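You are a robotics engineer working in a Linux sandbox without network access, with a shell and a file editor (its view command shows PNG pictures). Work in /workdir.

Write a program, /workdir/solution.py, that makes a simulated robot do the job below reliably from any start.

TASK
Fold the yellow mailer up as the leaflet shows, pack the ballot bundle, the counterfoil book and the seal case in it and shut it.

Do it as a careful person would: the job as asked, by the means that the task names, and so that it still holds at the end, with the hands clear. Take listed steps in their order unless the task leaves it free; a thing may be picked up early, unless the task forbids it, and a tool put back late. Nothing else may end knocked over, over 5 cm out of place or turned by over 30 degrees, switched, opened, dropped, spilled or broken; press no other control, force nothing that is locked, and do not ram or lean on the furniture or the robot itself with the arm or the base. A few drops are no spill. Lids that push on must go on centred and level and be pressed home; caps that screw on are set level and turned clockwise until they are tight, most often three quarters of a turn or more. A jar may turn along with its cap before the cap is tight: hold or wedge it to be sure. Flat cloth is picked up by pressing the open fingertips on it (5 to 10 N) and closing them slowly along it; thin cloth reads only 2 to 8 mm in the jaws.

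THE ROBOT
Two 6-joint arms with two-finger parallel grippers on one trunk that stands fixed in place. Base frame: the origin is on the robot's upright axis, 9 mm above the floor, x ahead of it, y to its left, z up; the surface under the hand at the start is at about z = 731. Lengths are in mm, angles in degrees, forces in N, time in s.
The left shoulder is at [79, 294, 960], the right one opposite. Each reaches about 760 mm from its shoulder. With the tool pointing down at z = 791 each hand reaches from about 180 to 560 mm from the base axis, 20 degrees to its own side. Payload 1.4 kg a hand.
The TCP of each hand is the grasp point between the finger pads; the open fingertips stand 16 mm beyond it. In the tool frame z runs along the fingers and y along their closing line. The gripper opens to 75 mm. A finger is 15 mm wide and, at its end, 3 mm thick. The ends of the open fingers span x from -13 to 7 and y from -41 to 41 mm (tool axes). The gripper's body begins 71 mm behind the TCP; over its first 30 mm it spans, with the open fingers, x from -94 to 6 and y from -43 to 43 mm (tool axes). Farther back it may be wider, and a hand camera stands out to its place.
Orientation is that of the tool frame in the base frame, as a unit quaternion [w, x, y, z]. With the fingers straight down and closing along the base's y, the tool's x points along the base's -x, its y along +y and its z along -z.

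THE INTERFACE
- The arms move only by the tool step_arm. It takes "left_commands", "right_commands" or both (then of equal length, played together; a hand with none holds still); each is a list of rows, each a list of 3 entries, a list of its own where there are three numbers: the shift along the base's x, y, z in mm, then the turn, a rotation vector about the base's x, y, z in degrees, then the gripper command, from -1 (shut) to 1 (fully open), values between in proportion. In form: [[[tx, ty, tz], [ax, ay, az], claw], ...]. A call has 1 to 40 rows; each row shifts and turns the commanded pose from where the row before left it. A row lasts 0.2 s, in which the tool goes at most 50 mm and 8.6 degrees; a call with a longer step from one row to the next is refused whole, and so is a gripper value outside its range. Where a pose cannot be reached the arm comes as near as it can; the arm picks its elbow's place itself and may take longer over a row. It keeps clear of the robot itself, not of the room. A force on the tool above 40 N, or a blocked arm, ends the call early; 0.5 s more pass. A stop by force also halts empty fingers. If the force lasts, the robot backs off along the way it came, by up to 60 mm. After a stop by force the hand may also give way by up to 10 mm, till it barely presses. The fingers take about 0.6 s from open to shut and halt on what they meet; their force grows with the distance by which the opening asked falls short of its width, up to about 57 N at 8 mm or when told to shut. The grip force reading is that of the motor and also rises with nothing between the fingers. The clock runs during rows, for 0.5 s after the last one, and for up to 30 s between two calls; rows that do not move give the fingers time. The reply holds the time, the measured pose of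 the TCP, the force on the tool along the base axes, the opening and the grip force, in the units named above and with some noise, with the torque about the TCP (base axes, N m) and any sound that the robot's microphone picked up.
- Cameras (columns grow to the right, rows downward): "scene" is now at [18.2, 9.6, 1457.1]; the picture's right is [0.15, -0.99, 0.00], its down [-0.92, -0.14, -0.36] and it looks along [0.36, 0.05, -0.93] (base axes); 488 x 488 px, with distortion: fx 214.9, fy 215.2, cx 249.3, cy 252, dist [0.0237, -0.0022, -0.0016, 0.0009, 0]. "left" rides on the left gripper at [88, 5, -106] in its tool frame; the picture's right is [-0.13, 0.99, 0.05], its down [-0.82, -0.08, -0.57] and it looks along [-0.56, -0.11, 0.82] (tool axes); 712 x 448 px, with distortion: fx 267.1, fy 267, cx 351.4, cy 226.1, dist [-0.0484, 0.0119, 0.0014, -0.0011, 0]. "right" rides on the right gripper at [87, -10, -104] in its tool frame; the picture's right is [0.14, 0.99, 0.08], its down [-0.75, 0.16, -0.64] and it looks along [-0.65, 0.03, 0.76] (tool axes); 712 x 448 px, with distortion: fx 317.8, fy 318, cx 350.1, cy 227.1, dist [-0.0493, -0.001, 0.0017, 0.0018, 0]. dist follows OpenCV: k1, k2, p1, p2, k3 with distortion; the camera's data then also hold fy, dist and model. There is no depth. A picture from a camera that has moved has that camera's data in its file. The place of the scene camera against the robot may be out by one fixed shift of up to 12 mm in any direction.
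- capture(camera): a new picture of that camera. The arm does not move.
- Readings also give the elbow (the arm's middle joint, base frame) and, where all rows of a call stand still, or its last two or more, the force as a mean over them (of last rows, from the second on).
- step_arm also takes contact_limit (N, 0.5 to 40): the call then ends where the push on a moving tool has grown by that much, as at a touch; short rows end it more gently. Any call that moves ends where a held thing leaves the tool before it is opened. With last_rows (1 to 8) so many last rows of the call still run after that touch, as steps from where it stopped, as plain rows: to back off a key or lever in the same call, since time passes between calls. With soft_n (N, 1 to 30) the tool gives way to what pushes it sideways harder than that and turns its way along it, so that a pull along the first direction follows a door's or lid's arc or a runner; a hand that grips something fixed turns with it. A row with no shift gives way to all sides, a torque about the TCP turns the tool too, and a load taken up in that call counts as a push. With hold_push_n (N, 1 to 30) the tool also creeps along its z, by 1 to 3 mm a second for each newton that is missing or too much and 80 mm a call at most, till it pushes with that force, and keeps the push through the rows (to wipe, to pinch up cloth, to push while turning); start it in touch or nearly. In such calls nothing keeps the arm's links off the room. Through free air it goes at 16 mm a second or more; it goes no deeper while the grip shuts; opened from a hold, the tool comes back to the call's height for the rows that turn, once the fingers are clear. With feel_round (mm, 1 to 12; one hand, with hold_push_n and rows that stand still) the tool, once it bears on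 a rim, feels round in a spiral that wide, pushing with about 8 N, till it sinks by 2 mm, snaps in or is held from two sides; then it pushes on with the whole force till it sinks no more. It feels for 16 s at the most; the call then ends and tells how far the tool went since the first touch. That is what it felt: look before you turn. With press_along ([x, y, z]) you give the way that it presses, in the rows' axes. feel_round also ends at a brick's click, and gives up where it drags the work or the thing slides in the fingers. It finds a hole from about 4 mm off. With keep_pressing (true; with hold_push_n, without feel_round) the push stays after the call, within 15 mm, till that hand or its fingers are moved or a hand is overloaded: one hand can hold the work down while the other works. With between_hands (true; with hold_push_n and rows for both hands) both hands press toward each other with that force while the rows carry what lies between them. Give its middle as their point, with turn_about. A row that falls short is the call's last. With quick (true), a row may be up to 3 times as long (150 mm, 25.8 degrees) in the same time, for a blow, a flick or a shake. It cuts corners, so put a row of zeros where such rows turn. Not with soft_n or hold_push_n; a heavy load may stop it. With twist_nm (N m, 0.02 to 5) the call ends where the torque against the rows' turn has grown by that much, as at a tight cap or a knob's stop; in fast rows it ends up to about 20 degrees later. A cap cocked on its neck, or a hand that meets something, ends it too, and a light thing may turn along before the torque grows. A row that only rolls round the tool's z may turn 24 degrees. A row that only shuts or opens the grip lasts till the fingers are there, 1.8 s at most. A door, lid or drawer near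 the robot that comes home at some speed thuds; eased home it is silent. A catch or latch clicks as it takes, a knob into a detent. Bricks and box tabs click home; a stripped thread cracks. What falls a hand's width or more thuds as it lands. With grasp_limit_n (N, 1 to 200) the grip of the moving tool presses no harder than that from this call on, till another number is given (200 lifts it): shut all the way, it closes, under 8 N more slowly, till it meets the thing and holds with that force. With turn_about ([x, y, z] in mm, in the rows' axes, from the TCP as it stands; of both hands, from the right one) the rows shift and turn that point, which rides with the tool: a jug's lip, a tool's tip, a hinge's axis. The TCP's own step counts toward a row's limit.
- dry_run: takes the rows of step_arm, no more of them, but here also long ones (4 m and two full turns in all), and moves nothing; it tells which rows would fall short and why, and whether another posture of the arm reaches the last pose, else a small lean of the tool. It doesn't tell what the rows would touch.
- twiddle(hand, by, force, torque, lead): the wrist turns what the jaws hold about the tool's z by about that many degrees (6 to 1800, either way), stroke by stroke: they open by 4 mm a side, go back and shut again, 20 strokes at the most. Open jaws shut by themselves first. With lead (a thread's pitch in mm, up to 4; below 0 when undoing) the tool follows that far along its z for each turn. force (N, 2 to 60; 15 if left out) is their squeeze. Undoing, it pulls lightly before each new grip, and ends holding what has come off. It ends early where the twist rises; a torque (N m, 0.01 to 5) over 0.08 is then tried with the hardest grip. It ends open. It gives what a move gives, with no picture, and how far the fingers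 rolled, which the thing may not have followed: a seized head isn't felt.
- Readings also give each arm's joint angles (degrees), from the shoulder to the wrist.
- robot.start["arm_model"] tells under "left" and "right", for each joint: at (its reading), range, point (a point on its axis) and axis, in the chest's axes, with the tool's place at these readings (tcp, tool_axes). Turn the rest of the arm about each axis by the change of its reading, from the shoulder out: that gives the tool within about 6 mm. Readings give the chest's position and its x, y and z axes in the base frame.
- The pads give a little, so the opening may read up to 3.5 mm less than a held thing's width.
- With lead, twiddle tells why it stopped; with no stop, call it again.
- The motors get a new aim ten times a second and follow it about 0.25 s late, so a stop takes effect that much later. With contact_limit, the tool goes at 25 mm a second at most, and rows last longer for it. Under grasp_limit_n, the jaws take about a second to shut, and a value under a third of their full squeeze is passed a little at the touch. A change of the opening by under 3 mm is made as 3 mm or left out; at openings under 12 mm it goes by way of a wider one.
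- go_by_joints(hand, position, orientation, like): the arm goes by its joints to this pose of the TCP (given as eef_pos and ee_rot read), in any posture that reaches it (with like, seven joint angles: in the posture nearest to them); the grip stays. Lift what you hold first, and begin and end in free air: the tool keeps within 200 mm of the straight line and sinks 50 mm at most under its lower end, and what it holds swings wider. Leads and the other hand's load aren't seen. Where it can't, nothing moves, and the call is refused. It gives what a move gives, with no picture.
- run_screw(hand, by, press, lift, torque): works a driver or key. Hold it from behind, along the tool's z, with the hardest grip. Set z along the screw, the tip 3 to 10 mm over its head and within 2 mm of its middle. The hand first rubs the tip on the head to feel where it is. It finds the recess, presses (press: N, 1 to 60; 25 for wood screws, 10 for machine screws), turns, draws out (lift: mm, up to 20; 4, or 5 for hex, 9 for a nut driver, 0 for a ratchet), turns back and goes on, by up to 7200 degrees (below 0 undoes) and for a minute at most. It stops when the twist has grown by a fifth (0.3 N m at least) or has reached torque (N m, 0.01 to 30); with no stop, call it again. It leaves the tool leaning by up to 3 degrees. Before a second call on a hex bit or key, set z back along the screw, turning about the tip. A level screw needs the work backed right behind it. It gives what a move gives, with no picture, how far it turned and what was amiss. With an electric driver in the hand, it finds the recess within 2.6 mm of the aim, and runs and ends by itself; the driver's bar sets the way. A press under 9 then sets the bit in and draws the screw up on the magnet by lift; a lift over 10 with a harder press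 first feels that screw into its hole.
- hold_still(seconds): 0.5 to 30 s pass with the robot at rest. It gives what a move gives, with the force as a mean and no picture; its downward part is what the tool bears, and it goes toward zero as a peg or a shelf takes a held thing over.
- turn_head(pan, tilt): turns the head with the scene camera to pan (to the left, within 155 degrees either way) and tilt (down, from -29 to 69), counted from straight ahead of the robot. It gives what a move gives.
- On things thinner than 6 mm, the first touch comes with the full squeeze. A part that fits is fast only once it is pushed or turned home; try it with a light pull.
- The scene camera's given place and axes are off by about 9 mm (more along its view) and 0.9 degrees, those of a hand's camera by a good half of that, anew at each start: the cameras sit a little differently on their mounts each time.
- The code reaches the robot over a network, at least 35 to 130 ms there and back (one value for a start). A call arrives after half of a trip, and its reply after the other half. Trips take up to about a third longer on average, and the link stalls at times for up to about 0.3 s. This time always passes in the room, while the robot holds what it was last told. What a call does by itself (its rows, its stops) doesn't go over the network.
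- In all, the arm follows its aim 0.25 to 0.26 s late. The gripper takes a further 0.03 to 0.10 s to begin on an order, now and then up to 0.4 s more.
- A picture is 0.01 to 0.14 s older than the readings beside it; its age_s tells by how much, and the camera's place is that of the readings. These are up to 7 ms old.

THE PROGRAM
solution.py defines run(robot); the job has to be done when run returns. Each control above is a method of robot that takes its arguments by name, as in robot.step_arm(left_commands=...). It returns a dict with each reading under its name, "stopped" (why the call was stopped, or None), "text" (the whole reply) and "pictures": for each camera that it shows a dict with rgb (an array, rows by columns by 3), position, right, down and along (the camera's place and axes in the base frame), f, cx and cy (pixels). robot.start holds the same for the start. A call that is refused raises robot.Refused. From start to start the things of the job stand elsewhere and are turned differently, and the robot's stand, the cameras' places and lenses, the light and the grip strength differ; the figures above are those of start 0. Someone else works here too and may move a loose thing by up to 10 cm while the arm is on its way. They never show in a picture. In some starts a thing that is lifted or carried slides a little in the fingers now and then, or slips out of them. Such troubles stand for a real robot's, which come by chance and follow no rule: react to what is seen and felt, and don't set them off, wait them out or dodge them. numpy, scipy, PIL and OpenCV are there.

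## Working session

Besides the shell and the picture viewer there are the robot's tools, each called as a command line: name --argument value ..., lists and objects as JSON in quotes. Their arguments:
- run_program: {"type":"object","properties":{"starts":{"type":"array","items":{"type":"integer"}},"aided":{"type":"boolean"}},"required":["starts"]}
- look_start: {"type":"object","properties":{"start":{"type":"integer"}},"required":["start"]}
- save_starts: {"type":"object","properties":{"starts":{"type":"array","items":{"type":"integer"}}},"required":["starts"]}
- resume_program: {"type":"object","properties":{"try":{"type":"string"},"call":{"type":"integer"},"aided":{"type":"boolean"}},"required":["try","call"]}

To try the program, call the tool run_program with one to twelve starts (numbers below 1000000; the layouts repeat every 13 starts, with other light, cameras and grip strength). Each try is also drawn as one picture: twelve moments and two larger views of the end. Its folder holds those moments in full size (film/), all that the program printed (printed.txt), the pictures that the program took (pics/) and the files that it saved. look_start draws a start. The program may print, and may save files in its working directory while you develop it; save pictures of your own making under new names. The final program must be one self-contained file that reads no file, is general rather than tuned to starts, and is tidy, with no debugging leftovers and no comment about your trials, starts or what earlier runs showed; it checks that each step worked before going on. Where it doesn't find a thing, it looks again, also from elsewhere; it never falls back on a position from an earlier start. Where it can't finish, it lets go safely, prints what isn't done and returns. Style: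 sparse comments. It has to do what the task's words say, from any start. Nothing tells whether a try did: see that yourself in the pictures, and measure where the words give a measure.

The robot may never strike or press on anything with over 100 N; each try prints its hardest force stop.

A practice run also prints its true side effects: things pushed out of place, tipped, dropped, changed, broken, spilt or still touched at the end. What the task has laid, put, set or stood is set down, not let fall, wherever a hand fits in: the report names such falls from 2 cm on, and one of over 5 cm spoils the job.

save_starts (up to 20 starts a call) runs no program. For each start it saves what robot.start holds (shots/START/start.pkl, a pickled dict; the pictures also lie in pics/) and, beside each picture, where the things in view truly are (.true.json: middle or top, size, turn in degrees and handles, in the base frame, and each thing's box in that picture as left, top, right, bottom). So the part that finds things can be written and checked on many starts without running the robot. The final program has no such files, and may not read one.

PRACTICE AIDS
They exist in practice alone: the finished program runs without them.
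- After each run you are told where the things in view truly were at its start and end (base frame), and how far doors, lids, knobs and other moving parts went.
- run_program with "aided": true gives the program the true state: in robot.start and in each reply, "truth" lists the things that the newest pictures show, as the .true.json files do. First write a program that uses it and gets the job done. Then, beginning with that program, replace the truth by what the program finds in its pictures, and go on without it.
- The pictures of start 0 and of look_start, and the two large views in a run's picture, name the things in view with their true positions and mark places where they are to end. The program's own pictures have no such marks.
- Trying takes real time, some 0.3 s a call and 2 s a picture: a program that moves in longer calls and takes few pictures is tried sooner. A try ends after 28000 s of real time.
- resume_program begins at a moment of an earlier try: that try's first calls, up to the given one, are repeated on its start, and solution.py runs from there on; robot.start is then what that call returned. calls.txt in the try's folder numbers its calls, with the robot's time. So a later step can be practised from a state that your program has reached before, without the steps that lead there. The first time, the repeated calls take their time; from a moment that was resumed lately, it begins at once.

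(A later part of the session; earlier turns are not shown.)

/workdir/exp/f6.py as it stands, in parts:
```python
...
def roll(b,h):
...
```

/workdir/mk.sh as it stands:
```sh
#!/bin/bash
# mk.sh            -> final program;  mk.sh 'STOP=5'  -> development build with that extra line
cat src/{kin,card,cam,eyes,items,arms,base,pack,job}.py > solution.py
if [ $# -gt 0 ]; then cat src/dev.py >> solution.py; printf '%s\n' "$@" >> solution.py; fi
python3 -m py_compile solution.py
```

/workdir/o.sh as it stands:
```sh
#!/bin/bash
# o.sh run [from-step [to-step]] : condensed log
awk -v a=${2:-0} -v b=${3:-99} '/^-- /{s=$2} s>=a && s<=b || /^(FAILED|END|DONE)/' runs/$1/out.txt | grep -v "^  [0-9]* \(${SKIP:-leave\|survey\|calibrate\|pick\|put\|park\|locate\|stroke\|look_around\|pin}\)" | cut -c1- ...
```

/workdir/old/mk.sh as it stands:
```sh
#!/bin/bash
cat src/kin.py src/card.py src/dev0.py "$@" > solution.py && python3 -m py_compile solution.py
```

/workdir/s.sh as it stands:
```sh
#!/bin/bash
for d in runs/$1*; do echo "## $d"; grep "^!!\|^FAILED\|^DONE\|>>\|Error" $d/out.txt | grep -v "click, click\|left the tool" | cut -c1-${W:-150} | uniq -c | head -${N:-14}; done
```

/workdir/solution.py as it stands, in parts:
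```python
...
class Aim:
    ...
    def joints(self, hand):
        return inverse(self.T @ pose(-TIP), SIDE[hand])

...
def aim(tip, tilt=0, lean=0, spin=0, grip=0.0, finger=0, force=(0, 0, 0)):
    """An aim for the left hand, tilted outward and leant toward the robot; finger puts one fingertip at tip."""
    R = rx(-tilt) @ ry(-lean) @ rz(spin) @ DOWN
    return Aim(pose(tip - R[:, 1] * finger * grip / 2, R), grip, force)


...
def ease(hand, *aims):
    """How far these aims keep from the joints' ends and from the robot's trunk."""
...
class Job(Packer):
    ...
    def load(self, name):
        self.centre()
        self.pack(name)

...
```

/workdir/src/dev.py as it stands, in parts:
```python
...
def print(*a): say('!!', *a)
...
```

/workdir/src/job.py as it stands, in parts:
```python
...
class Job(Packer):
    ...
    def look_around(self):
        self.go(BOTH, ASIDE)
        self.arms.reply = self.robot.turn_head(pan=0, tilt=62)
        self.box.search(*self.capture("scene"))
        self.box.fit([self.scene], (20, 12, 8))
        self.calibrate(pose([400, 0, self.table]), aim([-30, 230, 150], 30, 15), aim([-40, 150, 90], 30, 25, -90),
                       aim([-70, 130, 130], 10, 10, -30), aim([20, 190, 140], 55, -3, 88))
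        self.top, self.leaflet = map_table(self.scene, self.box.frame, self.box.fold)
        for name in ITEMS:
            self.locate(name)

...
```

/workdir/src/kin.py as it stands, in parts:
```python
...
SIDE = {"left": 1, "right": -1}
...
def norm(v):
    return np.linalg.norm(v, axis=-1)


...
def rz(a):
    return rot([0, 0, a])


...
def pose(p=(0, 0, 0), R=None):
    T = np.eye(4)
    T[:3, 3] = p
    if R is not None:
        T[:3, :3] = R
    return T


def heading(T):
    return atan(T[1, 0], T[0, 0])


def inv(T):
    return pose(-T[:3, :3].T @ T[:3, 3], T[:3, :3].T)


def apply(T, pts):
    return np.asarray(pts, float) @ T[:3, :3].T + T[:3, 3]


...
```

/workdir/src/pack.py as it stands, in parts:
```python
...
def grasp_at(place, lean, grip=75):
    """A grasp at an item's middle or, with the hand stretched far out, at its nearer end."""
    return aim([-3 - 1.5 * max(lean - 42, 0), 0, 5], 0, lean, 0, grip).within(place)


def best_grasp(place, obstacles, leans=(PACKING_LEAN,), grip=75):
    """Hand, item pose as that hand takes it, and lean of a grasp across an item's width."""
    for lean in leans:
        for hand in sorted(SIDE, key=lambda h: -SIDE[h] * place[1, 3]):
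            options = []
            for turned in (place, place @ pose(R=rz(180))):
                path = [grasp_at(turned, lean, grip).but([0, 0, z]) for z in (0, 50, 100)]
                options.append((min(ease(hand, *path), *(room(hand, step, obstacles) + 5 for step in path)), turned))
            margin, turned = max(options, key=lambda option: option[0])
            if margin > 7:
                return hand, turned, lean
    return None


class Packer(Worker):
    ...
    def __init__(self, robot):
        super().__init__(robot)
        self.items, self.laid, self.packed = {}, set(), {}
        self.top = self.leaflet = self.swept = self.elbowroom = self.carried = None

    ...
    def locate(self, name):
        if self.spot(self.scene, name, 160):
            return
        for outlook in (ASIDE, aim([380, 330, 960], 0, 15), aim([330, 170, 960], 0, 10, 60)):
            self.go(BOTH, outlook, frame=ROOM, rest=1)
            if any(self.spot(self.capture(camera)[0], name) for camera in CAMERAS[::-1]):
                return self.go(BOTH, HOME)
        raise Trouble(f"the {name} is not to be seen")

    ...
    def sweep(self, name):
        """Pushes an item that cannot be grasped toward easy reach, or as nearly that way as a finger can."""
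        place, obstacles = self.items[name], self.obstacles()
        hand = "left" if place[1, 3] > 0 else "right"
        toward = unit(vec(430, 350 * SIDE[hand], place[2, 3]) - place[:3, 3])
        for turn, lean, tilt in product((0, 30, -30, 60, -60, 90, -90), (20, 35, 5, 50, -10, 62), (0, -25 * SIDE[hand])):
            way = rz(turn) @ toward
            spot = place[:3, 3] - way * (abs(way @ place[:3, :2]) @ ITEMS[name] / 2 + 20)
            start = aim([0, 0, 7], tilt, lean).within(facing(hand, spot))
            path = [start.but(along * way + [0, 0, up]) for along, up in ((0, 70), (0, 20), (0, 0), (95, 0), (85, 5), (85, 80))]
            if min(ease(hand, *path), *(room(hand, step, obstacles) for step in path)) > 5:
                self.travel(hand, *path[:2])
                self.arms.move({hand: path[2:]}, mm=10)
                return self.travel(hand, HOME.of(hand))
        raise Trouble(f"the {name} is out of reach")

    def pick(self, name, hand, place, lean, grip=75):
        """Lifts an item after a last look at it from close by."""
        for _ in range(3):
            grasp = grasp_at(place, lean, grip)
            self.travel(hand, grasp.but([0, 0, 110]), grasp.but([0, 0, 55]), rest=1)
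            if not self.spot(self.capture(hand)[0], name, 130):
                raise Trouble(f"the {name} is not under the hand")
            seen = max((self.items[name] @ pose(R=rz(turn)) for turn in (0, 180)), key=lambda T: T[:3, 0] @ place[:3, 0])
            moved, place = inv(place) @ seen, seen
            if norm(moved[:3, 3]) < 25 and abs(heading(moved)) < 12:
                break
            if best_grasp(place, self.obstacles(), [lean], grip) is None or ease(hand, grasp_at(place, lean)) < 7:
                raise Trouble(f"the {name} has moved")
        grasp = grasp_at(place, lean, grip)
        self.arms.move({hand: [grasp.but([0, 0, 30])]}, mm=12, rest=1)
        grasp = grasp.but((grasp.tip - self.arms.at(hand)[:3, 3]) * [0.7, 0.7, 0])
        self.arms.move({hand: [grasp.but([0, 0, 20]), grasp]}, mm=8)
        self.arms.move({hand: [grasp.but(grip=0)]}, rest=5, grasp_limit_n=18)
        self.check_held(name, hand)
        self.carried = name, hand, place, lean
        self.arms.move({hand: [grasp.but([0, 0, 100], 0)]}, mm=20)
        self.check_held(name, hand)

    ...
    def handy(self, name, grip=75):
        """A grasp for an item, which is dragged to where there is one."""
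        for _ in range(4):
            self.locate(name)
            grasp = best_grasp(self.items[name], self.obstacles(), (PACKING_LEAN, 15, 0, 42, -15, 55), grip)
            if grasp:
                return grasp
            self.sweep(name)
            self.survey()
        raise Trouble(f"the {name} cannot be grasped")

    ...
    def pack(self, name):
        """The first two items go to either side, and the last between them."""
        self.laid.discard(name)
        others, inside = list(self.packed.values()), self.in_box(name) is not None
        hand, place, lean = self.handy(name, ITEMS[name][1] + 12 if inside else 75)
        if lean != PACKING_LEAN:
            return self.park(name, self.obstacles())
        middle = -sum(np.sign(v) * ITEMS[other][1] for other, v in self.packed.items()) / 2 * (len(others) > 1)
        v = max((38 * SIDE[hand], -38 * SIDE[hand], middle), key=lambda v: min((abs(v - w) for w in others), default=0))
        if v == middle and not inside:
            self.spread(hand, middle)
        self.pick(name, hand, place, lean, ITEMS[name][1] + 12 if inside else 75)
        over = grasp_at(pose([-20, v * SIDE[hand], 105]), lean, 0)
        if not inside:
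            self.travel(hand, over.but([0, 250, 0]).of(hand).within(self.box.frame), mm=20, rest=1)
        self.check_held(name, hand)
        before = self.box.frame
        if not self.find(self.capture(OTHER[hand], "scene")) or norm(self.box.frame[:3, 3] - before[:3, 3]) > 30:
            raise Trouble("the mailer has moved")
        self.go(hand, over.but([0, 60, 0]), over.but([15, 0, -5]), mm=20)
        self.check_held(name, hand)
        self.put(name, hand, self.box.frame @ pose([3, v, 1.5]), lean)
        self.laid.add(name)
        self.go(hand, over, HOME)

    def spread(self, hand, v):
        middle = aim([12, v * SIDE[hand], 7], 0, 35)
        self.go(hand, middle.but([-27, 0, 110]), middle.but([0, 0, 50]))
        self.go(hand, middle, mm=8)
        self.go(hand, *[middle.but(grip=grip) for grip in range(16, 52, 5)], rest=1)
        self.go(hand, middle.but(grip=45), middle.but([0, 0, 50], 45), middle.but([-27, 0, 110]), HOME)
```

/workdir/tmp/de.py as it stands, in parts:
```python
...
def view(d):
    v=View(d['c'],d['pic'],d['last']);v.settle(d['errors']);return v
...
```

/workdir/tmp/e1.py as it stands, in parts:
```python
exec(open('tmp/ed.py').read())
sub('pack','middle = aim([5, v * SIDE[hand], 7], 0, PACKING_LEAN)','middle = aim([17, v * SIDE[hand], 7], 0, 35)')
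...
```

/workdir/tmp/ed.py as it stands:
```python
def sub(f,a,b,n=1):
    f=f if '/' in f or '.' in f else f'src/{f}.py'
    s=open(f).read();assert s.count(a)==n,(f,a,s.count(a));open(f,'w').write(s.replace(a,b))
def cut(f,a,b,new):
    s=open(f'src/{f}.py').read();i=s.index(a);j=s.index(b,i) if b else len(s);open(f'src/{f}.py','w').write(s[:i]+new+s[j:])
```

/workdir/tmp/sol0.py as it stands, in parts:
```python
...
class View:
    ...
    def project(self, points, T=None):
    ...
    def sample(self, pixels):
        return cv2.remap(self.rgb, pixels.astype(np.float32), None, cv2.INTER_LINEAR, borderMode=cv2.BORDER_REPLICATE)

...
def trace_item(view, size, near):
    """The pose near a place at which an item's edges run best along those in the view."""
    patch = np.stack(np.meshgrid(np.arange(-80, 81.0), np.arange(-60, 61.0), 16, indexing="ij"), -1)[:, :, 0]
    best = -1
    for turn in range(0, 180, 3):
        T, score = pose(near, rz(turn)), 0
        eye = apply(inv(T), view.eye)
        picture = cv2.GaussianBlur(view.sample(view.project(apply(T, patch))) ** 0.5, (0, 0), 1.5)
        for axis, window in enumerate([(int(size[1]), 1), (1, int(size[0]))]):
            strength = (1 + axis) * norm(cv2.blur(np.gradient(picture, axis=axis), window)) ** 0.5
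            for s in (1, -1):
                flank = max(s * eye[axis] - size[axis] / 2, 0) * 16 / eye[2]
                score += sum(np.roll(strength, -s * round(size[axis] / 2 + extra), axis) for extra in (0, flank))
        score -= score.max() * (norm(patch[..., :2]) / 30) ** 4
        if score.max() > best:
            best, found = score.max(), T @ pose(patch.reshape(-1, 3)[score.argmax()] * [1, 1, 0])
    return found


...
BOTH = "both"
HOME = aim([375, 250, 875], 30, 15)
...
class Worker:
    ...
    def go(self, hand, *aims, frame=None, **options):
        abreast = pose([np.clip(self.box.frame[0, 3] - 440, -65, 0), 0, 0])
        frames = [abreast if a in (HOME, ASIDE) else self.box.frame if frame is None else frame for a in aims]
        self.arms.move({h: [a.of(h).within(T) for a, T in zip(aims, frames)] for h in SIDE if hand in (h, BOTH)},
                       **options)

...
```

```bash
cd /workdir && cat > tmp/t1.py <<'E'
def mk(wt=0.5,wn=2.5,wf=1.5,R=30,pw=0.5,side=2):
  def tr(view, size, near):
    patch = np.stack(np.meshgrid(np.arange(-100, 101.0), np.arange(-60, 61.0), 16, indexing="ij"), -1)[:, :, 0]
    best = -1
    for turn in range(0, 180, 3):
        T, score = pose(near, rz(turn)), 0
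        eye = apply(inv(T), view.eye)
        picture = cv2.GaussianBlur(view.sample(view.project(apply(T, patch))) ** pw, (0, 0), 1.5)
        for axis, window in enumerate([(int(size[1]), 1), (1, int(size[0]))]):
            strength = (side if axis else 1) * norm(cv2.blur(np.gradient(picture, axis=axis), window)) ** 0.5
            for s in (1, -1):
                flank = max(s * eye[axis] - size[axis] / 2, 0) * 16 / eye[2]
                for extra,w in (((0,wt),(flank,wn)) if flank>5 else ((0,wf/2),(flank,wf/2))):
                    score += w*np.roll(strength, -s * round(size[axis] / 2 + extra), axis)
        score -= score.max() * (norm(patch[..., :2]) / R) ** 4
        if score.max() > best:
            best, found = score.max(), T @ pose(patch.reshape(-1, 3)[score.argmax()] * [1, 1, 0])
    return found
  return tr
E
(python3 tmp/de.py 'exec(open("tmp/t1.py").read());evalu(mk(R=55,pw=0.3),show=9)' > tmp/a.txt &
python3 tmp/de.py 'exec(open("tmp/t1.py").read());evalu(trace_item,False,show=14);evalu(mk(R=55,pw=0.3),False,show=14)' > tmp/b.txt; wait); cat tmp/a.txt; cat tmp/b.txt | tail -60
```

```text
071_start12 34 counterfoil book [-15.   3.  -1.] near [-2.  2.] 
071_start4 36 seal case [-12. -15.  25.] near [9. 3.] 
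072_start12 34 counterfoil book [-14.   4.   1.] near [-2.  2.] 
079_start0 32 ballot bundle [9. 1. 1.] near [9. 2.] 
080_start0 18 ballot bundle [ 9. -1.  1.] near [9. 1.] 
080_start2 18 ballot bundle [-21.  -1.  -1.] near [-11.  -0.] 
082_start12 34 counterfoil book [-14.   3.   1.] near [-2.  2.] 
082_start2 18 ballot bundle [-24.  -0.  -1.] near [-19.  -3.] 
082_start3 18 ballot bundle [-30.   2.   0.] near [-32.  -0.] 
085_start12 34 counterfoil book [-14.   2.   1.] near [-2.  2.] 
085_start27 34 counterfoil book [22.  2.  0.] near [15.  6.] 
085_start30 18 ballot bundle [ 4.  7. -1.] near [13. 10.] 
086_start27 34 counterfoil book [20.  2.  0.] near [11.  5.] 
088_start30 37 seal case [ 17. -15. -90.] near [10. -1.] 
088_start42 18 ballot bundle [ 0. 15.  0.] near [-2. 13.] 
088_start42 340 counterfoil book [-2.  7. -1.] near [1. 1.] 
088_start44 32 counterfoil book [13. -1.  0.] near [10. -3.] 
088_start44 48 ballot bundle [-9. -1.  0.] near [-6.  1.] 
091_start73 76 seal case [10.  0. -1.] near [31. -1.] 
091_start74 18 seal case [ 3.  8. -0.] near [7. 4.] 
091_start75 40 seal case [-3.  8. -1.] near [1. 5.] 
091_start76 50 counterfoil book [12. -0. -0.] near [ 5. -0.] 
166 mean [ 1.2  1.5 -0.4] median abs [3.5 1.5 0.9] 90% [9.1 5.3 1.7]
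334 mean [0.8 0.6 0.3] median abs [2.1 1.3 0.9] 90% [5.  4.2 2.4]
071_start12 3 seal case [  3.  -7. -18.] near [9. 1.] 
072_start12 3 seal case [  7.   9. -19.] near [9. 1.] 
079_start1 3 seal case [ -4. -12. -23.] near [-9. -4.] 
079_start7 3 counterfoil book [ -4.  -2. -14.] near [-2. -3.] 
080_start1 3 seal case [ -4. -12. -23.] near [-9. -4.] 
080_start1 363 seal case [ -3. -13. -23.] near [-7. -2.] 
082_start12 3 seal case [  3.  -7. -19.] near [8. 1.] 
082_start7 3 counterfoil book [ -5.  -3. -14.] near [-1. -3.] 
085_start12 3 seal case [  3.  -7. -19.] near [8. 1.] 
085_start12 453 seal case [ 5.  7. 87.] near [-1. -1.] in
085_start33 3 counterfoil book [ -4.  -3. -14.] near [-1. -1.] 
085_start33 374 counterfoil book [ -3.  -4. -15.] near [-2. -1.] 
091_start74 546 seal case [  5.  -9. -88.] near [ 2. -0.] in
091_start75 495 seal case [  5.  -6. -89.] near [ 1. -6.] in
334 mean [-0.7 -1.  -1.6] median abs [2.5 1.6 1.5] 90% [6.  5.6 8.7]
```

```bash
cd /workdir && (python3 tmp/de.py 'exec(open("tmp/t1.py").read());evalu(mk(1,1.6,1.4,R=42,pw=0.3),show=11);evalu(mk(1.3,1.5,1.2,R=42,pw=0.3,side=3),show=11)' > tmp/a.txt &
python3 tmp/de.py 'exec(open("tmp/t1.py").read());evalu(mk(1,1,2,R=42,pw=0.3,side=3),show=11);evalu(mk(1,1,2,R=42,pw=0.15,side=4),show=11)' > tmp/b.txt; wait); cat tmp/a.txt; cat tmp/b.txt | tail -40
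```

```text
082_start3 18 ballot bundle [-30.   2.   0.] near [-32.  -0.] 
085_start27 34 counterfoil book [22.  2.  0.] near [15.  6.] 
085_start30 18 ballot bundle [11.  8. -1.] near [13. 10.] 
086_start27 34 counterfoil book [20.  2.  0.] near [11.  5.] 
088_start42 18 ballot bundle [ 0. 15.  0.] near [-2. 13.] 
088_start44 32 counterfoil book [13. -1.  0.] near [10. -3.] 
091_start73 46 seal case [18. 15. 90.] near [27. -1.] 
091_start76 50 counterfoil book [12. -0. -0.] near [ 5. -0.] 
166 mean [2.5 1.8 0.5] median abs [3.9 1.5 0.9] 90% [8.  5.3 1.6]
071_start4 36 seal case [ -5. -12.  25.] near [9. 3.] 
079_start3 54 seal case [-2. 17. 90.] near [-7.  3.] 
080_start11 34 seal case [17. 15. 88.] near [9. 4.] 
080_start11 539 seal case [ 12. -11.  89.] near [3. 4.] 
082_start3 18 ballot bundle [-30.   2.   0.] near [-32.  -0.] 
082_start4 37 seal case [ 18. -14. -90.] near [ 8. -1.] 
085_start27 34 counterfoil book [22.  2.  0.] near [15.  6.] 
085_start30 18 ballot bundle [11.  8. -1.] near [13. 10.] 
085_start30 52 seal case [ 17. -16. -87.] near [10. -1.] 
085_start33 404 seal case [ 12. -14.  88.] near [ 8. -4.] 
086_start27 34 counterfoil book [20.  2.  0.] near [11.  5.] 
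088_start30 37 seal case [ 17. -15. -90.] near [10. -1.] 
088_start42 18 ballot bundle [ 0. 14.  9.] near [-2. 13.] 
088_start42 38 seal case [ -5. -13.  89.] near [-5.  1.] 
088_start42 367 seal case [ -8. -14.  89.] near [-10.  -1.] 
089_start42 367 seal case [ -8. -14.  89.] near [-10.  -1.] 
091_start73 46 seal case [17. 14. 90.] near [27. -1.] 
091_start73 61 seal case [ 19. -14.  89.] near [27. -0.] 
091_start73 76 seal case [ 18. -13.  89.] near [31. -1.] 
091_start76 50 counterfoil book [13. -0. -0.] near [ 5. -0.] 
166 mean [2.8 1.  4. ] median abs [3.9 1.9 0.9] 90% [8.7 7.7 2.2]
082_start3 18 ballot bundle [-30.   2.   0.] near [-32.  -0.] 
082_start5 27 counterfoil book [12. -1.  1.] near [ 1. -1.] 
085_start27 34 counterfoil book [22.  2.  0.] near [15.  6.] 
085_start30 18 ballot bundle [12.  8. -1.] near [13. 10.] 
086_start27 34 counterfoil book [20.  2.  0.] near [11.  5.] 
088_start30 376 counterfoil book [11. -3.  2.] near [3. 1.] 
088_start42 18 ballot bundle [ 0. 15.  0.] near [-2. 13.] 
088_start44 32 counterfoil book [13. -1.  0.] near [10. -3.] 
091_start73 18 counterfoil book [14.  1. -1.] near [ 8. -1.] 
091_start73 34 seal case [  3. -10.   3.] near [6. 0.] 
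091_start73 46 seal case [17.  1.  3.] near [27. -1.] 
091_start73 61 seal case [18.  0.  2.] near [27. -0.] 
091_start73 76 seal case [19.  0.  2.] near [31. -1.] 
091_start76 50 counterfoil book [12. -0. -0.] near [ 5. -0.] 
091_start76 409 counterfoil book [11.  2. -0.] near [7. 2.] 
166 mean [ 3.6  1.6 -0.1] median abs [4.  1.5 0.9] 90% [11.6  5.3  1.7]
070_start5 50 counterfoil book [15.  1.  0.] near [6. 1.] 
071_start10 18 seal case [19. -2.  1.] near [13.  0.] 
072_start10 18 seal case [19. -2.  1.] near [13.  0.] 
077_start10 467 seal case [14.  5. -1.] near [7. 4.] 
080_start11 50 counterfoil book [14.  0. -0.] near [5. 0.] 
080_start11 512 counterfoil book [13.  1. -1.] near [9. 1.] 
080_start8 18 counterfoil book [12.  1. -1.] near [ 8. -2.] 
082_start3 18 ballot bundle [-30.   2.   0.] near [-32.  -0.] 
082_start5 27 counterfoil book [12. -1.  1.] near [ 1. -1.] 
085_start27 34 counterfoil book [22.  2.  0.] near [15.  6.] 
085_start28 18 ballot bundle [-15.  -0.  -1.] near [-30.   2.] 
085_start28 33 ballot bundle [-15.  -0.  -1.] near [-30.   2.] 
085_start30 18 ballot bundle [12.  8. -1.] near [13. 10.] 
086_start27 34 counterfoil book [20.  2.  0.] near [11.  5.] 
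088_start42 18 ballot bundle [ 0. 15.  0.] near [-2. 13.] 
088_start44 32 counterfoil book [13. -1.  0.] near [10. -3.] 
091_start73 18 counterfoil book [14.  1. -1.] near [ 8. -1.] 
091_start73 34 seal case [ 4. -9.  3.] near [6. 0.] 
091_start73 46 seal case [17.  1.  3.] near [27. -1.] 
091_start73 61 seal case [18.  0.  2.] near [27. -0.] 
091_start73 76 seal case [34. -0.  5.] near [31. -1.] 
091_start76 50 counterfoil book [12. -0. -0.] near [ 5. -0.] 
091_start76 409 counterfoil book [11.  2. -0.] near [7. 2.] 
166 mean [ 3.6  1.6 -0.1] median abs [4.  1.6 0.9] 90% [12.5  5.3  1.7]
```

```bash
cd /workdir && (python3 tmp/de.py 'exec(open("tmp/t1.py").read());evalu(mk(1,1,2,R=42),show=15)' > tmp/a.txt &
python3 tmp/de.py 'exec(open("tmp/t1.py").read());evalu(mk(1,1,2,R=42),False,show=12)' > tmp/b.txt; wait); cat tmp/a.txt tmp/b.txt; cat > tmp/r1.py <<'E'
exec(open('solution.py').read())
for lean in (-15,0,15,30,42,48,55,62,70):
    ok=[r for r in range(100,800,2) if ease('left',aim([60+r,300,745],0,lean,0,75))>7]
    ok2=[r for r in range(100,800,2) if ease('left',aim([60+r,300,745],0,lean,0,75))>1]
    ok3=[r for r in range(100,800,2) if ease('left',aim([60+r,300,745],0,lean,90))>3]
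    print(lean,ok[0],ok[-1],ok2[-1],ok3[-1:],aim([60+ok[-1],300,745],0,lean).joints('left'))
E
python3 tmp/r1.py; sed -n '/^def inverse/,/^def jac/p' src/kin.py; grep -n "^LIMITS" -A2 src/kin.py
python3 - <<'E'
import json,glob,numpy as np
P={}
for f in glob.glob('shots/*/**/*.true.json',recursive=True):
    s=int(f.split('/')[1]);T=json.load(open(f));T=T if isinstance(T,list) else T.get('things',T)
    for t in T:
        if t['name'] in('ballot bundle','counterfoil book','seal case'): P.setdefault(s%13,set()).add((round(t['centre'][0]),round(t['centre'][1])))
for k in sorted(P): print(k,[(x,y,round(np.hypot(x-60,abs(y)-300))) for x,y in sorted(P[k])])
E
```

```text
082_start3 18 ballot bundle [-30.   2.   0.] near [-32.  -0.] 
085_start27 34 counterfoil book [22.  2.  0.] near [15.  6.] 
086_start27 34 counterfoil book [20.  2.  0.] near [11.  5.] 
088_start42 18 ballot bundle [ 0. 15.  0.] near [-2. 13.] 
091_start73 46 seal case [17.  1.  3.] near [27. -1.] 
091_start73 76 seal case [19.  0.  2.] near [31. -1.] 
166 mean [ 3.4  1.7 -0.1] median abs [3.9 1.4 0.9] 90% [10.3  5.2  1.7]
080_start11 556 seal case [-7. 10. -0.] near [-1.  2.] in
082_start6 491 seal case [ -2. -10.   5.] near [-7. -3.] in
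085_start33 421 seal case [-1. -9. -3.] near [-1. -2.] in
091_start73 3 seal case [ 1. 10.  3.] near [6. 2.] 
091_start73 44 seal case [-1. 10.  6.] near [3. 2.] 
091_start73 59 seal case [-1. 11.  5.] near [6. 2.] 
091_start73 74 seal case [-1. 11.  5.] near [6. 2.] 
091_start77 532 seal case [ -1. -10.  -4.] near [-1. -1.] in
334 mean [0.8 0.7 0.3] median abs [2.1 1.3 0.9] 90% [5.3 4.7 2.5]
-15 100 416 424 [460] (array([-0.        , 75.49121806, 38.5889199 , 80.91986204, 90.        ,
        0.        ]), np.float64(7.080137960262235))
0 212 484 490 [528] (array([-0.        , 75.77889739, 33.45434002, 70.76676258, 90.        ,
        0.        ]), np.float64(7.600957564013186))
15 258 552 558 [596] (array([-0.        , 75.85131039, 32.75779781, 56.3908918 , 90.        ,
        0.        ]), np.float64(7.074001172357555))
30 280 618 624 [658] (array([-0.        , 76.88939429, 34.12638674, 38.98421897, 90.        ,
        0.        ]), np.float64(8.127186094032197))
42 284 668 674 [702] (array([-0.        , 80.05075994, 33.2358445 , 24.71339556, 90.        ,
        0.        ]), np.float64(7.433635958833065))
48 298 690 696 [718] (array([-0.        , 81.82996831, 33.2245802 , 16.94545149, 90.        ,
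        0.        ]), np.float64(7.425059984066934))
55 316 712 718 [736] (array([-0.        , 83.83521811, 34.01541866,  7.14936322, 90.        ,
        0.        ]), np.float64(8.039091021137438))
62 382 730 736 [748] (array([-0.        , 86.14436194, 34.84142504, -2.98578698, 90.        ,
        0.        ]), np.float64(8.706256168080927))
70 466 746 752 [754] (array([ -0.        ,  89.77299165,  34.44272896, -14.21572061,
        90.        ,   0.        ]), np.float64(8.38093669536056))
def inverse(T, side):
    """Joint angles for a tool pose, and how many degrees they keep from their ends."""
    T = mirrored(T, side)
    w = apply(T, [-44, 0, -166.3]) - [60, 300, 960]
    turn = atan(w[1], w[0])
    M = rz(-turn) @ T[:3, :3] @ DOWN
    pitch, swing, roll = atan(M[0, 2], M[2, 2]), atan(-M[1, 2], np.hypot(M[1, 0], M[1, 1])), atan(M[1, 0], M[1, 1])
    r, z = np.hypot(w[0], w[1]) - 20 + 74 * sin(pitch), w[2] + 74 * cos(pitch)
    fore, span = np.hypot(245, 60), np.hypot(r, z)
    bend = np.degrees(np.arccos(np.clip((span ** 2 - 264 ** 2 - fore ** 2) / (2 * 264 * fore), -1, 1)))
    q2 = atan(r, z) - atan(fore * sin(bend), 264 + fore * cos(bend))
    q3 = bend + atan(60, 245)
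    q = vec(-turn, q2, q3, pitch + 180 - q2 - q3, 90 + swing, roll)
    return q, min(np.min(q - LIMITS[:, 0]), np.min(LIMITS[:, 1] - q), 264 + fore - span)


def jacobian(q, side, point):
13:LIMITS = np.array([[-148, 173], [-88, 118], [2, 175], [-88, 88], [2, 178], [-118, 118]], float)
14-Q_REF = np.array([0, 0, 90, 90, 90, 0.0])
15-JOINT_AT = np.array([[60, 300, 919], [80, 300, 960], [80, 300, 1224],
0 [(283, 393, 242), (529, 333, 470), (529, 334, 470), (549, -268, 490)]
1 [(498, -422, 455), (598, 215, 545), (619, 84, 599)]
2 [(417, 557, 440), (472, -287, 412), (606, 421, 559)]
3 [(287, -505, 306), (350, 406, 309), (588, 281, 528)]
4 [(310, 371, 260), (419, 287, 359), (461, -371, 407)]
5 [(340, -484, 335), (501, 243, 445), (681, 256, 623)]
6 [(233, 263, 177), (394, -409, 351), (440, 167, 403)]
7 [(297, 485, 301), (374, -290, 314), (449, 475, 427)]
8 [(379, -323, 320), (446, 327, 387), (653, 295, 593)]
9 [(462, 487, 443), (482, -340, 424), (609, 348, 551)]
10 [(425, -389, 376), (436, 374, 383), (580, 318, 520)]
11 [(367, -268, 309), (372, 339, 314), (547, 353, 490)]
12 [(451, 454, 420), (525, -356, 468), (527, 286, 467)]
```

```bash
cd /workdir && python3 - <<'E'
exec(open('tmp/ed.py').read())
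sub('items','/ 30) ** 4','/ 42) ** 4')
sub('pack','-3 - 1.5 * max(lean - 42, 0)','-3 - 4.5 * max(lean - 42, 0)')
sub('pack','42, -15, 55)','42, -15, 47)')
sub('pack','''        for hand in sorted(SIDE, key=lambda h: -SIDE[h] * place[1, 3]):
''','''        for hand in sorted(SIDE, key=lambda h: -SIDE[h] * place[1, 3])[:2 if abs(place[1, 3]) < 110 else 1]:
''')
sub('pack','''        for turn, lean, tilt in product((0, 30, -30, 60, -60, 90, -90), (20, 35, 5, 50, -10, 62), (0, -25 * SIDE[hand])):
''','''        attitudes = [(tilt, lean) for lean in (20, 35, 5, 46, -10) for tilt in (0, -25 * SIDE[hand])] + [(0, 57, 90)]
        for turn, attitude in product((0, 30, -30, 60, -60, 90, -90), attitudes):
''')
sub('pack','aim([0, 0, 7], tilt, lean)','aim([0, 0, 7], *attitude)')
sub('pack','self.items, self.laid, self.packed = {}, set(), {}','self.items, self.laid, self.packed, self.gap_made = {}, set(), {}, False')
sub('pack','if v == middle and not inside:','if v == middle and not (inside or self.gap_made):')
sub('pack','''    def spread(self, hand, v):
''','''    def spread(self, hand, v):
        """Opens the fingers between the first two items to make room for the third."""
''')
sub('pack','''range(16, 52, 5)], rest=1)
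''','''range(16, 52, 5)], rest=1)
        self.gap_made = True
''')
sub('pack','''            if norm(moved[:3, 3]) < 25 and abs(heading(moved)) < 12:
                break
''','''            if norm(moved[:3, 3]) < 25 and abs(heading(moved)) < 12:
                # The hand's camera looks along the item and is no surer of that direction than the head's.
                place = place @ pose([-moved[0, 3] / 2, 0, 0])
                break
''')
sub('pack','which is dragged to','which is pushed to')
E
SKIP='survey\|let_go' ./o.sh 091_start74 11 11 | head -50
```

```text
-- 11 roll the left wall in
  346 clamp r[-79 65 43]e[0 1 -2]F[-1 0 2]g41 box[0 1 0] 
  347 clamp r[-79 65 43]e[0 2 -4]F[1 0 0]g2 box[-1 1 1] 
  348 first_side r[-68 65 45]e[-2 3 -5]F[1 -2 5]g3 box[-2 2 1] f=88
  349 press_lid_forward l[153 65 51]e[-2 -1 2]F[-2 1 1]g0 box[-2 1 1] b=60
  350 press_lid_forward l[67 65 100]e[-2 0 2]F[2 1 1]g0 box[-3 2 1]t3 f=92 b=92
  351 release_lid l[123 65 83]e[-1 -1 -2]F[-1 0 1]g0 box[-3 2 1] f=89 b=85
  352 release_lid l[-63 252 135]e[6 -2 0]F[3 1 0]g0 box[-3 2 1] 
  353 first_side r[-55 65 74]e[3 0 1]F[-1 -1 0]g3 box[5 5 0]t15 f=86 b=76
  354 reach_under_side l[-25 280 4]e[1 2 -2]F[-1 0 0]g0 box[5 4 0]t15 
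  355 reach_under_side l[-25 235 4]e[3 4 -1]F[0 2 -1]g0 box[4 -1 0]t15 
  356 first_side r[-68 65 45]e[-4 8 -5]F[0 1 2]g3 box[-1 -6 -1] lo=6 lt=3 li=3
 * 358 see 0.96 [406 -8 0] box[2 0 0] b=77/76
  359 roll_over l[0 115 96]e[-1 -2 4]F[0 1 -1]g62 r[-64 59 45]e[-4 7 -5]F[0 1 5]g3 box[2 0 0] f=88 lbe=91 lo=90 lt=8 li=7
  360 roll_over l[8 84 55]e[-2 -4 0]F[-2 2 2]g63 r[-64 59 45]e[-4 8 -5]F[1 -1 5]g3 box[2 0 0] lbe=95 lt=46 li=60
  361 leave r[-64 242 135]e[1 -1 3]F[1 -1 -1]g0 box[2 0 0] 
  362 press_lid_forward r[152 65 98]e[-1 -1 -4]F[-3 0 2]g0 box[2 0 0] 
  363 press_lid_forward r[66 65 130]e[-5 -1 0]F[3 -1 -1]g0 box[-7 1 -8] b=88 lbe=90 lt=50 lw=21
  364 roll_in l[8 104 24]e[-3 -9 2]F[1 -2 1]g9 box[-7 -11 -5] b=91 lfe=90 lt=71 li=109 rw=4
  >> 365 ['stopped in row 8 (left hand): the held thing left the tool; the commanded pose is now the measured one']
  366 release_lid r[139 65 108]e[-2 4 -4]F[-2 1 1]g0 box[0 -8 -1] lt=68 li=112
  367 release_lid r[-64 242 135]e[3 1 2]F[2 0 0]g0 box[0 -8 -1] 
  368 seat l[12 105 24]e[-1 -2 2]F[1 -2 -2]g9 box[6 -4 -1] 
  369 seat l[12 105 24]e[-1 -3 2]F[1 -1 -2]g15 box[6 -2 -1] li=107
  370 seat l[12 105 11]e[1 -1 2]F[-2 0 5]g15 box[7 0 -1] 
  373 seat l[12 105 11]e[-1 -1 -1]F[-1 0 16]g15 box[7 0 -1] b=88
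  374 seat l[12 105 11]e[-1 1 -1]F[-1 1 16]g9 box[7 -1 -1] lt=72
  375 seat l[12 105 11]e[-2 -1 -1]F[-1 0 17]g15 box[7 -1 -1] 
  376 seat l[12 105 11]e[-1 0 -1]F[-1 0 15]g9 box[7 -1 -1] 
  377 seat l[12 105 11]e[-1 -2 -1]F[-1 -1 17]g15 box[7 -1 -1] 
  378 seat l[12 105 11]e[-1 0 -1]F[-2 1 15]g9 box[6 -2 -1] li=111
  379 seat l[12 105 11]e[-1 -2 0]F[0 -1 13]g15 box[6 -2 -1] 
  380 seat l[12 105 11]e[-1 -1 0]F[-2 1 13]g9 box[6 -2 -2] 
  381 seat l[12 105 11]e[-1 -3 0]F[0 0 14]g15 box[6 -2 -2] 
  383 seat l[12 105 11]e[-2 -1 -1]F[-1 1 21]g8 box[7 -2 -1] lt=69
  384 seat l[12 105 11]e[-2 -3 -2]F[-1 0 19]g15 box[7 -2 -1] li=108
  385 seat l[12 105 11]e[-2 -1 -2]F[0 0 22]g10 box[6 -3 -1] 
  386 seat l[12 105 11]e[-2 -3 -2]F[0 0 18]g15 box[6 -2 -1] 
  387 seat l[12 105 11]e[-1 -1 0]F[1 1 12]g9 box[6 -3 -1] 
  388 seat l[12 105 11]e[0 -3 0]F[0 -2 9]g15 box[6 -3 -1] 
  >> 391 ['stopped in row 3 (left hand): the force on the tool passed its limit at 40 N (the readings are from after the stop); the commanded pose is now the measured one
  391 seat l[12 103 13]e[0 0 0]F[0 -1 6]g8 box[7 -3 -1] li=112
  392 latch l[8 147 71]e[-4 -2 -6]F[0 0 1]g68 box[3 -23 1] lbe=83 lo=51 lt=41 li=67
!! latch the left wall: the tabs do not click
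 * 402 see 0.96 [409 -31 0] box[1 0 0] f=86/nan b=85/nan lo=52/51 lt=47/41 li=60/67 rw=5/1
  403 clamp r[-66 55 42]e[-1 1 1]F[-1 0 2]g40 box[1 0 0] b=84
  404 clamp r[-66 55 42]e[-2 2 -3]F[-1 0 0]g2 box[0 0 0] 
  405 tow r[-66 55 42]e[-1 2 -3]F[0 0 2]g2 box[1 -1 0] 
 * 407 see 0.97 [411 -1 0] box[0 0 1] lt=47/41 li=61/67
  408 leave r[-65 249 135]e[1 0 -2]F[-1 -1 -1]g0 box[0 1 1] 
```

```bash
cd /workdir && python3 - <<'E'
exec(open('tmp/ed.py').read())
sub('job','''        self.top, self.leaflet = map_table''','''        self.go(BOTH, HOME)
        self.top, self.leaflet = map_table''')
E
./mk.sh 'ONCE=3' 'STOP=3'
```

```text
(no output)
```

run_program --starts '[71,73]' --aided true

```text
start 71: the program ran to its end; ended at 110 s after 71 calls; force stops 0; side effects: none; picture: runs/092_start71/film.png
truly, at the start (base frame, mm): yellow mailer middle [305.0, -95.0, 733.0], turned -77.0 degrees; ballot bundle middle [440.0, 167.0, 740.0], turned -73.0 degrees; yellow mailer inside top [309.0, -94.0, 735.0], turned -77.0 degrees; counterfoil book middle [233.0, 263.0, 740.0], turned -50.0 degrees; seal case middle [394.0, -409.0, 740.0], turned -104.0 degrees; yellow mailer right outer wall middle [337.0, -236.0, 733.0], turned to -0.0 degrees (shut 90.0, open 0.0); yellow mailer left back ear middle [374.0, 59.0, 733.0], turned to 0.0 degrees (shut 90.0, open 0.0); yellow mailer left outer wall middle [273.0, 47.0, 733.0], turned to 0.0 degrees (shut 90.0, open 0.0); yellow mailer left wall top middle [264.0, 85.0, 733.0], turned to 0.0 degrees (shut 90.0, open 0.0); yellow mailer right wall top middle [346.0, -275.0, 733.0], turned to 0.0 degrees (shut 90.0, open 0.0); yellow mailer left inner wall middle [256.0, 124.0, 733.0], turned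 to 0.0 degrees (shut 90.0, open 0.0); yellow mailer right back ear middle [434.0, -204.0, 733.0], turned to 0.0 degrees (shut 90.0, open 0.0); yellow mailer right inner wall middle [354.0, -313.0, 733.0], turned to 0.0 degrees (shut 90.0, open 0.0); yellow mailer right front ear middle [236.0, -249.0, 733.0], turned to -0.0 degrees (shut 90.0, open 0.0); yellow mailer back wall middle [406.0, -72.0, 733.0], turned to -0.0 degrees (shut 90.0, open 0.0); yellow mailer left lid wing middle [478.0, 72.0, 733.0], turned to 0.0 degrees (shut 90.0, open 0.0)
truly, at the end (base frame, mm): yellow mailer middle [358.0, -1.0, 733.0], turned -90.0 degrees; ballot bundle middle [518.0, 367.0, 740.0], turned 8.0 degrees; yellow mailer inside top [362.0, -1.0, 735.0], turned -90.0 degrees; counterfoil book middle [340.0, 427.0, 740.0], turned 26.0 degrees; seal case middle [394.0, -409.0, 740.0], turned -104.0 degrees; yellow mailer right inner wall middle [360.0, -225.0, 733.0], turned to 0.1 degrees (shut 90.0, open 0.0); yellow mailer left inner wall middle [356.0, 223.0, 733.0], turned to 0.1 degrees (shut 90.0, open 0.0); yellow mailer right wall top middle [360.0, -186.0, 733.0], turned to -0.1 degrees (shut 90.0, open 0.0); yellow mailer left wall top middle [357.0, 184.0, 733.0], turned to -0.1 degrees (shut 90.0, open 0.0); yellow mailer right outer wall middle [359.0, -146.0, 733.0], turned to 0.0 degrees (shut 90.0, open 0.0); yellow mailer right front ear middle [258.0, -137.0, 733.0], turned to 0.0 degrees (shut 90.0, open 0.0); yellow mailer left outer wall middle [357.0, 144.0, 733.0], turned to 0.0 degrees (shut 90.0, open 0.0); yellow mailer left front ear middle [255.0, 133.0, 733.0], turned to 0.0 degrees (shut 90.0, open 0.0); yellow mailer right back ear middle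 [461.0, -135.0, 733.0], turned to 0.0 degrees (shut 90.0, open 0.0); yellow mailer left back ear middle [459.0, 135.0, 733.0], turned to 0.0 degrees (shut 90.0, open 0.0); yellow mailer front wall middle [255.0, -2.0, 733.0], turned to 0.0 degrees (shut 90.0, open 0.0)
truly, parts that move: yellow mailer right outer wall turns from 90 (shut) to 0 (open) degrees: -0 at the start, -0 to -0 on the way, 0 at the end; yellow mailer left back ear turns from 90 (shut) to 0 (open) degrees: 0 at the start, 0 to 0 on the way, 0 at the end; yellow mailer left outer wall turns from 90 (shut) to 0 (open) degrees: 0 at the start, 0 to 0 on the way, 0 at the end; yellow mailer left wall top turns from 90 (shut) to 0 (open) degrees: 0 at the start, -0.1 to 0 on the way, -0.1 at the end; yellow mailer right wall top turns from 90 (shut) to 0 (open) degrees: 0 at the start, -0.1 to 0.1 on the way, -0.1 at the end; yellow mailer left inner wall turns from 90 (shut) to 0 (open) degrees: 0 at the start, 0 to 0.1 on the way, 0.1 at the end; yellow mailer right back ear turns from 90 (shut) to 0 (open) degrees: 0 at the start, 0 to 0 on the way, 0 at the end; yellow mailer right inner wall turns from 90 (shut) to 0 (open) degrees: 0 at the start, 0 to 0.1 on the way, 0.1 at the end

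start 73: the program ran to its end; ended at 110 s after 72 calls; force stops 0; side effects: none; picture: runs/092_start73/film.png
truly, at the start (base frame, mm): yellow mailer middle [413.0, 3.0, 741.0], turned -59.0 degrees; ballot bundle middle [379.0, -323.0, 748.0], turned -178.0 degrees; yellow mailer inside top [416.0, 5.0, 743.0], turned -59.0 degrees; counterfoil book middle [446.0, 327.0, 748.0], turned 106.0 degrees; yellow mailer left wall top middle [317.0, 161.0, 741.0], turned to 0.0 degrees (shut 90.0, open 0.0); yellow mailer left outer wall middle [338.0, 127.0, 741.0], turned to 0.0 degrees (shut 90.0, open 0.0); yellow mailer left inner wall middle [297.0, 195.0, 741.0], turned to 0.0 degrees (shut 90.0, open 0.0); yellow mailer left back ear middle [430.0, 171.0, 741.0], turned to 0.0 degrees (shut 90.0, open 0.0); yellow mailer front wall middle [325.0, -50.0, 741.0], turned to 0.0 degrees (shut 90.0, open 0.0); yellow mailer left front ear middle [256.0, 66.0, 741.0], turned to -0.0 degrees (shut 90.0, open 0.0); yellow mailer left lid wing middle [524.0, 215.0, 741.0], turned to 0.0 degrees (shut 90.0, open 0.0); yellow mailer back wall middle [501.0, 56.0, 741.0], turned to -0.0 degrees (shut 90.0, open 0.0); yellow mailer right front ear middle [396.0, -165.0, 741.0], turned to -0.0 degrees (shut 90.0, open 0.0); yellow mailer lid middle [588.0, 108.0, 741.0], turned to 0.0 degrees (shut 90.0, open 0.0); yellow mailer right outer wall middle [488.0, -121.0, 741.0], turned to 0.0 degrees (shut 90.0, open 0.0); yellow mailer right wall top middle [509.0, -155.0, 741.0], turned to 0.0 degrees (shut 90.0, open 0.0)
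truly, at the end (base frame, mm): yellow mailer middle [361.0, -5.0, 741.0], turned -87.0 degrees; ballot bundle middle [379.0, -323.0, 748.0], turned -178.0 degrees; yellow mailer inside top [365.0, -5.0, 743.0], turned -87.0 degrees; counterfoil book middle [521.0, 364.0, 748.0], turned -171.0 degrees; seal case middle [647.0, 362.0, 748.0], turned -174.0 degrees; yellow mailer left inner wall middle [351.0, 219.0, 741.0], turned to 0.2 degrees (shut 90.0, open 0.0); yellow mailer right inner wall middle [372.0, -229.0, 741.0], turned to 0.1 degrees (shut 90.0, open 0.0); yellow mailer left wall top middle [352.0, 179.0, 741.0], turned to -0.2 degrees (shut 90.0, open 0.0); yellow mailer right wall top middle [370.0, -190.0, 741.0], turned to -0.1 degrees (shut 90.0, open 0.0); yellow mailer right front ear middle [266.0, -145.0, 741.0], turned to 0.0 degrees (shut 90.0, open 0.0); yellow mailer right outer wall middle [368.0, -150.0, 741.0], turned to 0.0 degrees (shut 90.0, open 0.0); yellow mailer left outer wall middle [354.0, 140.0, 741.0], turned to 0.0 degrees (shut 90.0, open 0.0); yellow mailer left front ear middle [253.0, 125.0, 741.0], turned to 0.0 degrees (shut 90.0, open 0.0); yellow mailer left back ear middle [456.0, 135.0, 741.0], turned to 0.0 degrees (shut 90.0, open 0.0); yellow mailer right back ear middle [469.0, -135.0, 741.0], turned to 0.0 degrees (shut 90.0, open 0.0); yellow mailer front wall middle [259.0, -10.0, 741.0], turned to 0.0 degrees (shut 90.0, open 0.0)
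truly, parts that move: yellow mailer left wall top turns from 90 (shut) to 0 (open) degrees: 0 at the start, -0.2 to 0 on the way, -0.2 at the end; yellow mailer left outer wall turns from 90 (shut) to 0 (open) degrees: 0 at the start, 0 to 0 on the way, 0 at the end; yellow mailer left inner wall turns from 90 (shut) to 0 (open) degrees: 0 at the start, 0 to 0.2 on the way, 0.2 at the end; yellow mailer left back ear turns from 90 (shut) to 0 (open) degrees: 0 at the start, 0 to 0 on the way, 0 at the end; yellow mailer front wall turns from 90 (shut) to 0 (open) degrees: 0 at the start, 0 to 0 on the way, 0 at the end; yellow mailer left front ear turns from 90 (shut) to 0 (open) degrees: -0 at the start, -0 to -0 on the way, 0 at the end; yellow mailer left lid wing turns from 90 (shut) to 0 (open) degrees: 0 at the start, 0 to 0 on the way, 0 at the end; yellow mailer back wall turns from 90 (shut) to 0 (open) degrees: -0 at the start, -0 to -0 on the way, -0 at the end
```

```bash
cd /workdir && ./s.sh 092; for s in 71 73; do SKIP='survey\|let_go\|put' ./o.sh 092_start$s 1 1 | head -32; done
```

```text
## runs/092_start71
      1 DONE
## runs/092_start73
      1 DONE
-- 1 clear a space
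 * 17 spot scene counterfoil book True [235 257 129] err [2 -2 0]
  18 pick l[8 365 58]e[-3 0 1]F[0 1 2]g75 box[0 0 0] 
 * 19 spot left counterfoil book True [230 262 129] err [-5 -3 0]
  20 pick l[6 368 34]e[-6 1 1]F[0 0 1]g75 box[0 0 0] 
  21 pick l[10 367 4]e[-2 1 -2]F[1 -1 0]g75 box[0 0 0] 
  22 pick l[10 367 4]e[-3 3 -3]F[0 -1 1]g46 box[0 0 0] 
  23 pick l[10 367 104]e[5 -2 2]F[0 -1 -1]g46 box[0 0 0] 
  24 park l[145 506 54]e[1 0 -3]F[-2 -1 0]g46 box[0 0 0] 
  29 park l[144 325 142]e[0 0 3]F[2 0 -1]g20 box[0 0 0] 
 * 33 see 0.97 [305 -99 13] box[0 0 0]
 * 33 spot scene ballot bundle True [440 162 108] err [0 -2 2]
  34 pick l[188 228 58]e[-2 3 -3]F[0 0 1]g75 box[0 0 0] 
 * 35 spot left ballot bundle True [440 167 108] err [-5 0 2]
  36 pick l[190 231 34]e[0 1 -1]F[0 0 1]g75 box[0 0 0] 
  37 pick l[190 230 4]e[-1 2 -1]F[0 0 0]g75 box[0 0 0] 
  38 pick l[190 230 4]e[-2 1 -3]F[0 0 0]g54 box[0 0 0] 
  39 pick l[190 230 104]e[-1 2 1]F[-1 0 -2]g54 box[0 0 0] 
  40 park l[308 409 54]e[-2 -2 -3]F[-3 0 0]g54 box[0 0 0] 
  45 park l[144 325 142]e[3 -2 3]F[3 0 1]g31 box[0 0 0] 
 * 49 see 0.97 [305 -99 13] box[0 0 0]
== 1 call 50 t=83
DONE
END  wall 107
-- 1 clear a space
 * 17 spot scene counterfoil book True [450 331 108] err [3 0 2]
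  18 pick l[196 266 58]e[-2 1 -1]F[0 1 1]g75 box[0 0 0] 
 * 19 spot left counterfoil book True [448 343 105] err [15 -1 -1]
  20 pick l[199 272 34]e[-3 1 -1]F[-1 0 1]g75 box[0 0 0] 
  21 pick l[201 271 4]e[-2 1 -1]F[0 0 0]g75 box[0 0 0] 
  22 pick l[201 271 4]e[-1 1 -1]F[0 0 1]g46 box[0 0 0] 
  23 pick l[201 271 104]e[2 0 0]F[-1 -1 -2]g46 box[0 0 0] 
  24 park l[271 260 54]e[-3 0 -2]F[-2 1 -1]g46 box[0 0 0] 
  29 park l[89 233 134]e[-1 0 3]F[2 0 0]g11 box[0 0 0] 
 * 33 see 0.99 [420 5 31] box[0 0 0]
 * 33 spot scene seal case True [657 287 174] err [1 11 -3]
  34 pick l[347 120 58]e[1 1 0]F[2 0 1]g75 box[0 0 0] 
 * 35 spot left seal case True [657 298 177] err [1 0 0]
  36 pick l[353 128 34]e[-1 2 -3]F[1 -1 1]g75 box[0 0 0] 
  37 pick l[353 127 4]e[1 1 1]F[1 0 0]g75 box[0 0 0] 
  38 pick l[353 127 4]e[1 2 -2]F[0 0 1]g48 box[0 0 0] 
  39 pick l[353 127 104]e[0 3 -3]F[-3 1 -2]g48 box[0 0 0] 
  40 park l[384 191 54]e[-1 1 1]F[2 -1 0]g48 box[0 0 0] 
  45 park l[89 233 134]e[2 0 3]F[2 -1 0]g0 box[0 0 0] 
 * 49 see 0.99 [420 5 31] box[0 0 0]
== 1 call 50 t=82
DONE
END  wall 102
```

```bash
cd /workdir && ./mk.sh 'ONCE=3' && rm -rf runs/0[0-5]*/log.pkl runs/0[0-6]*/pics
```

```text
(no output)
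```

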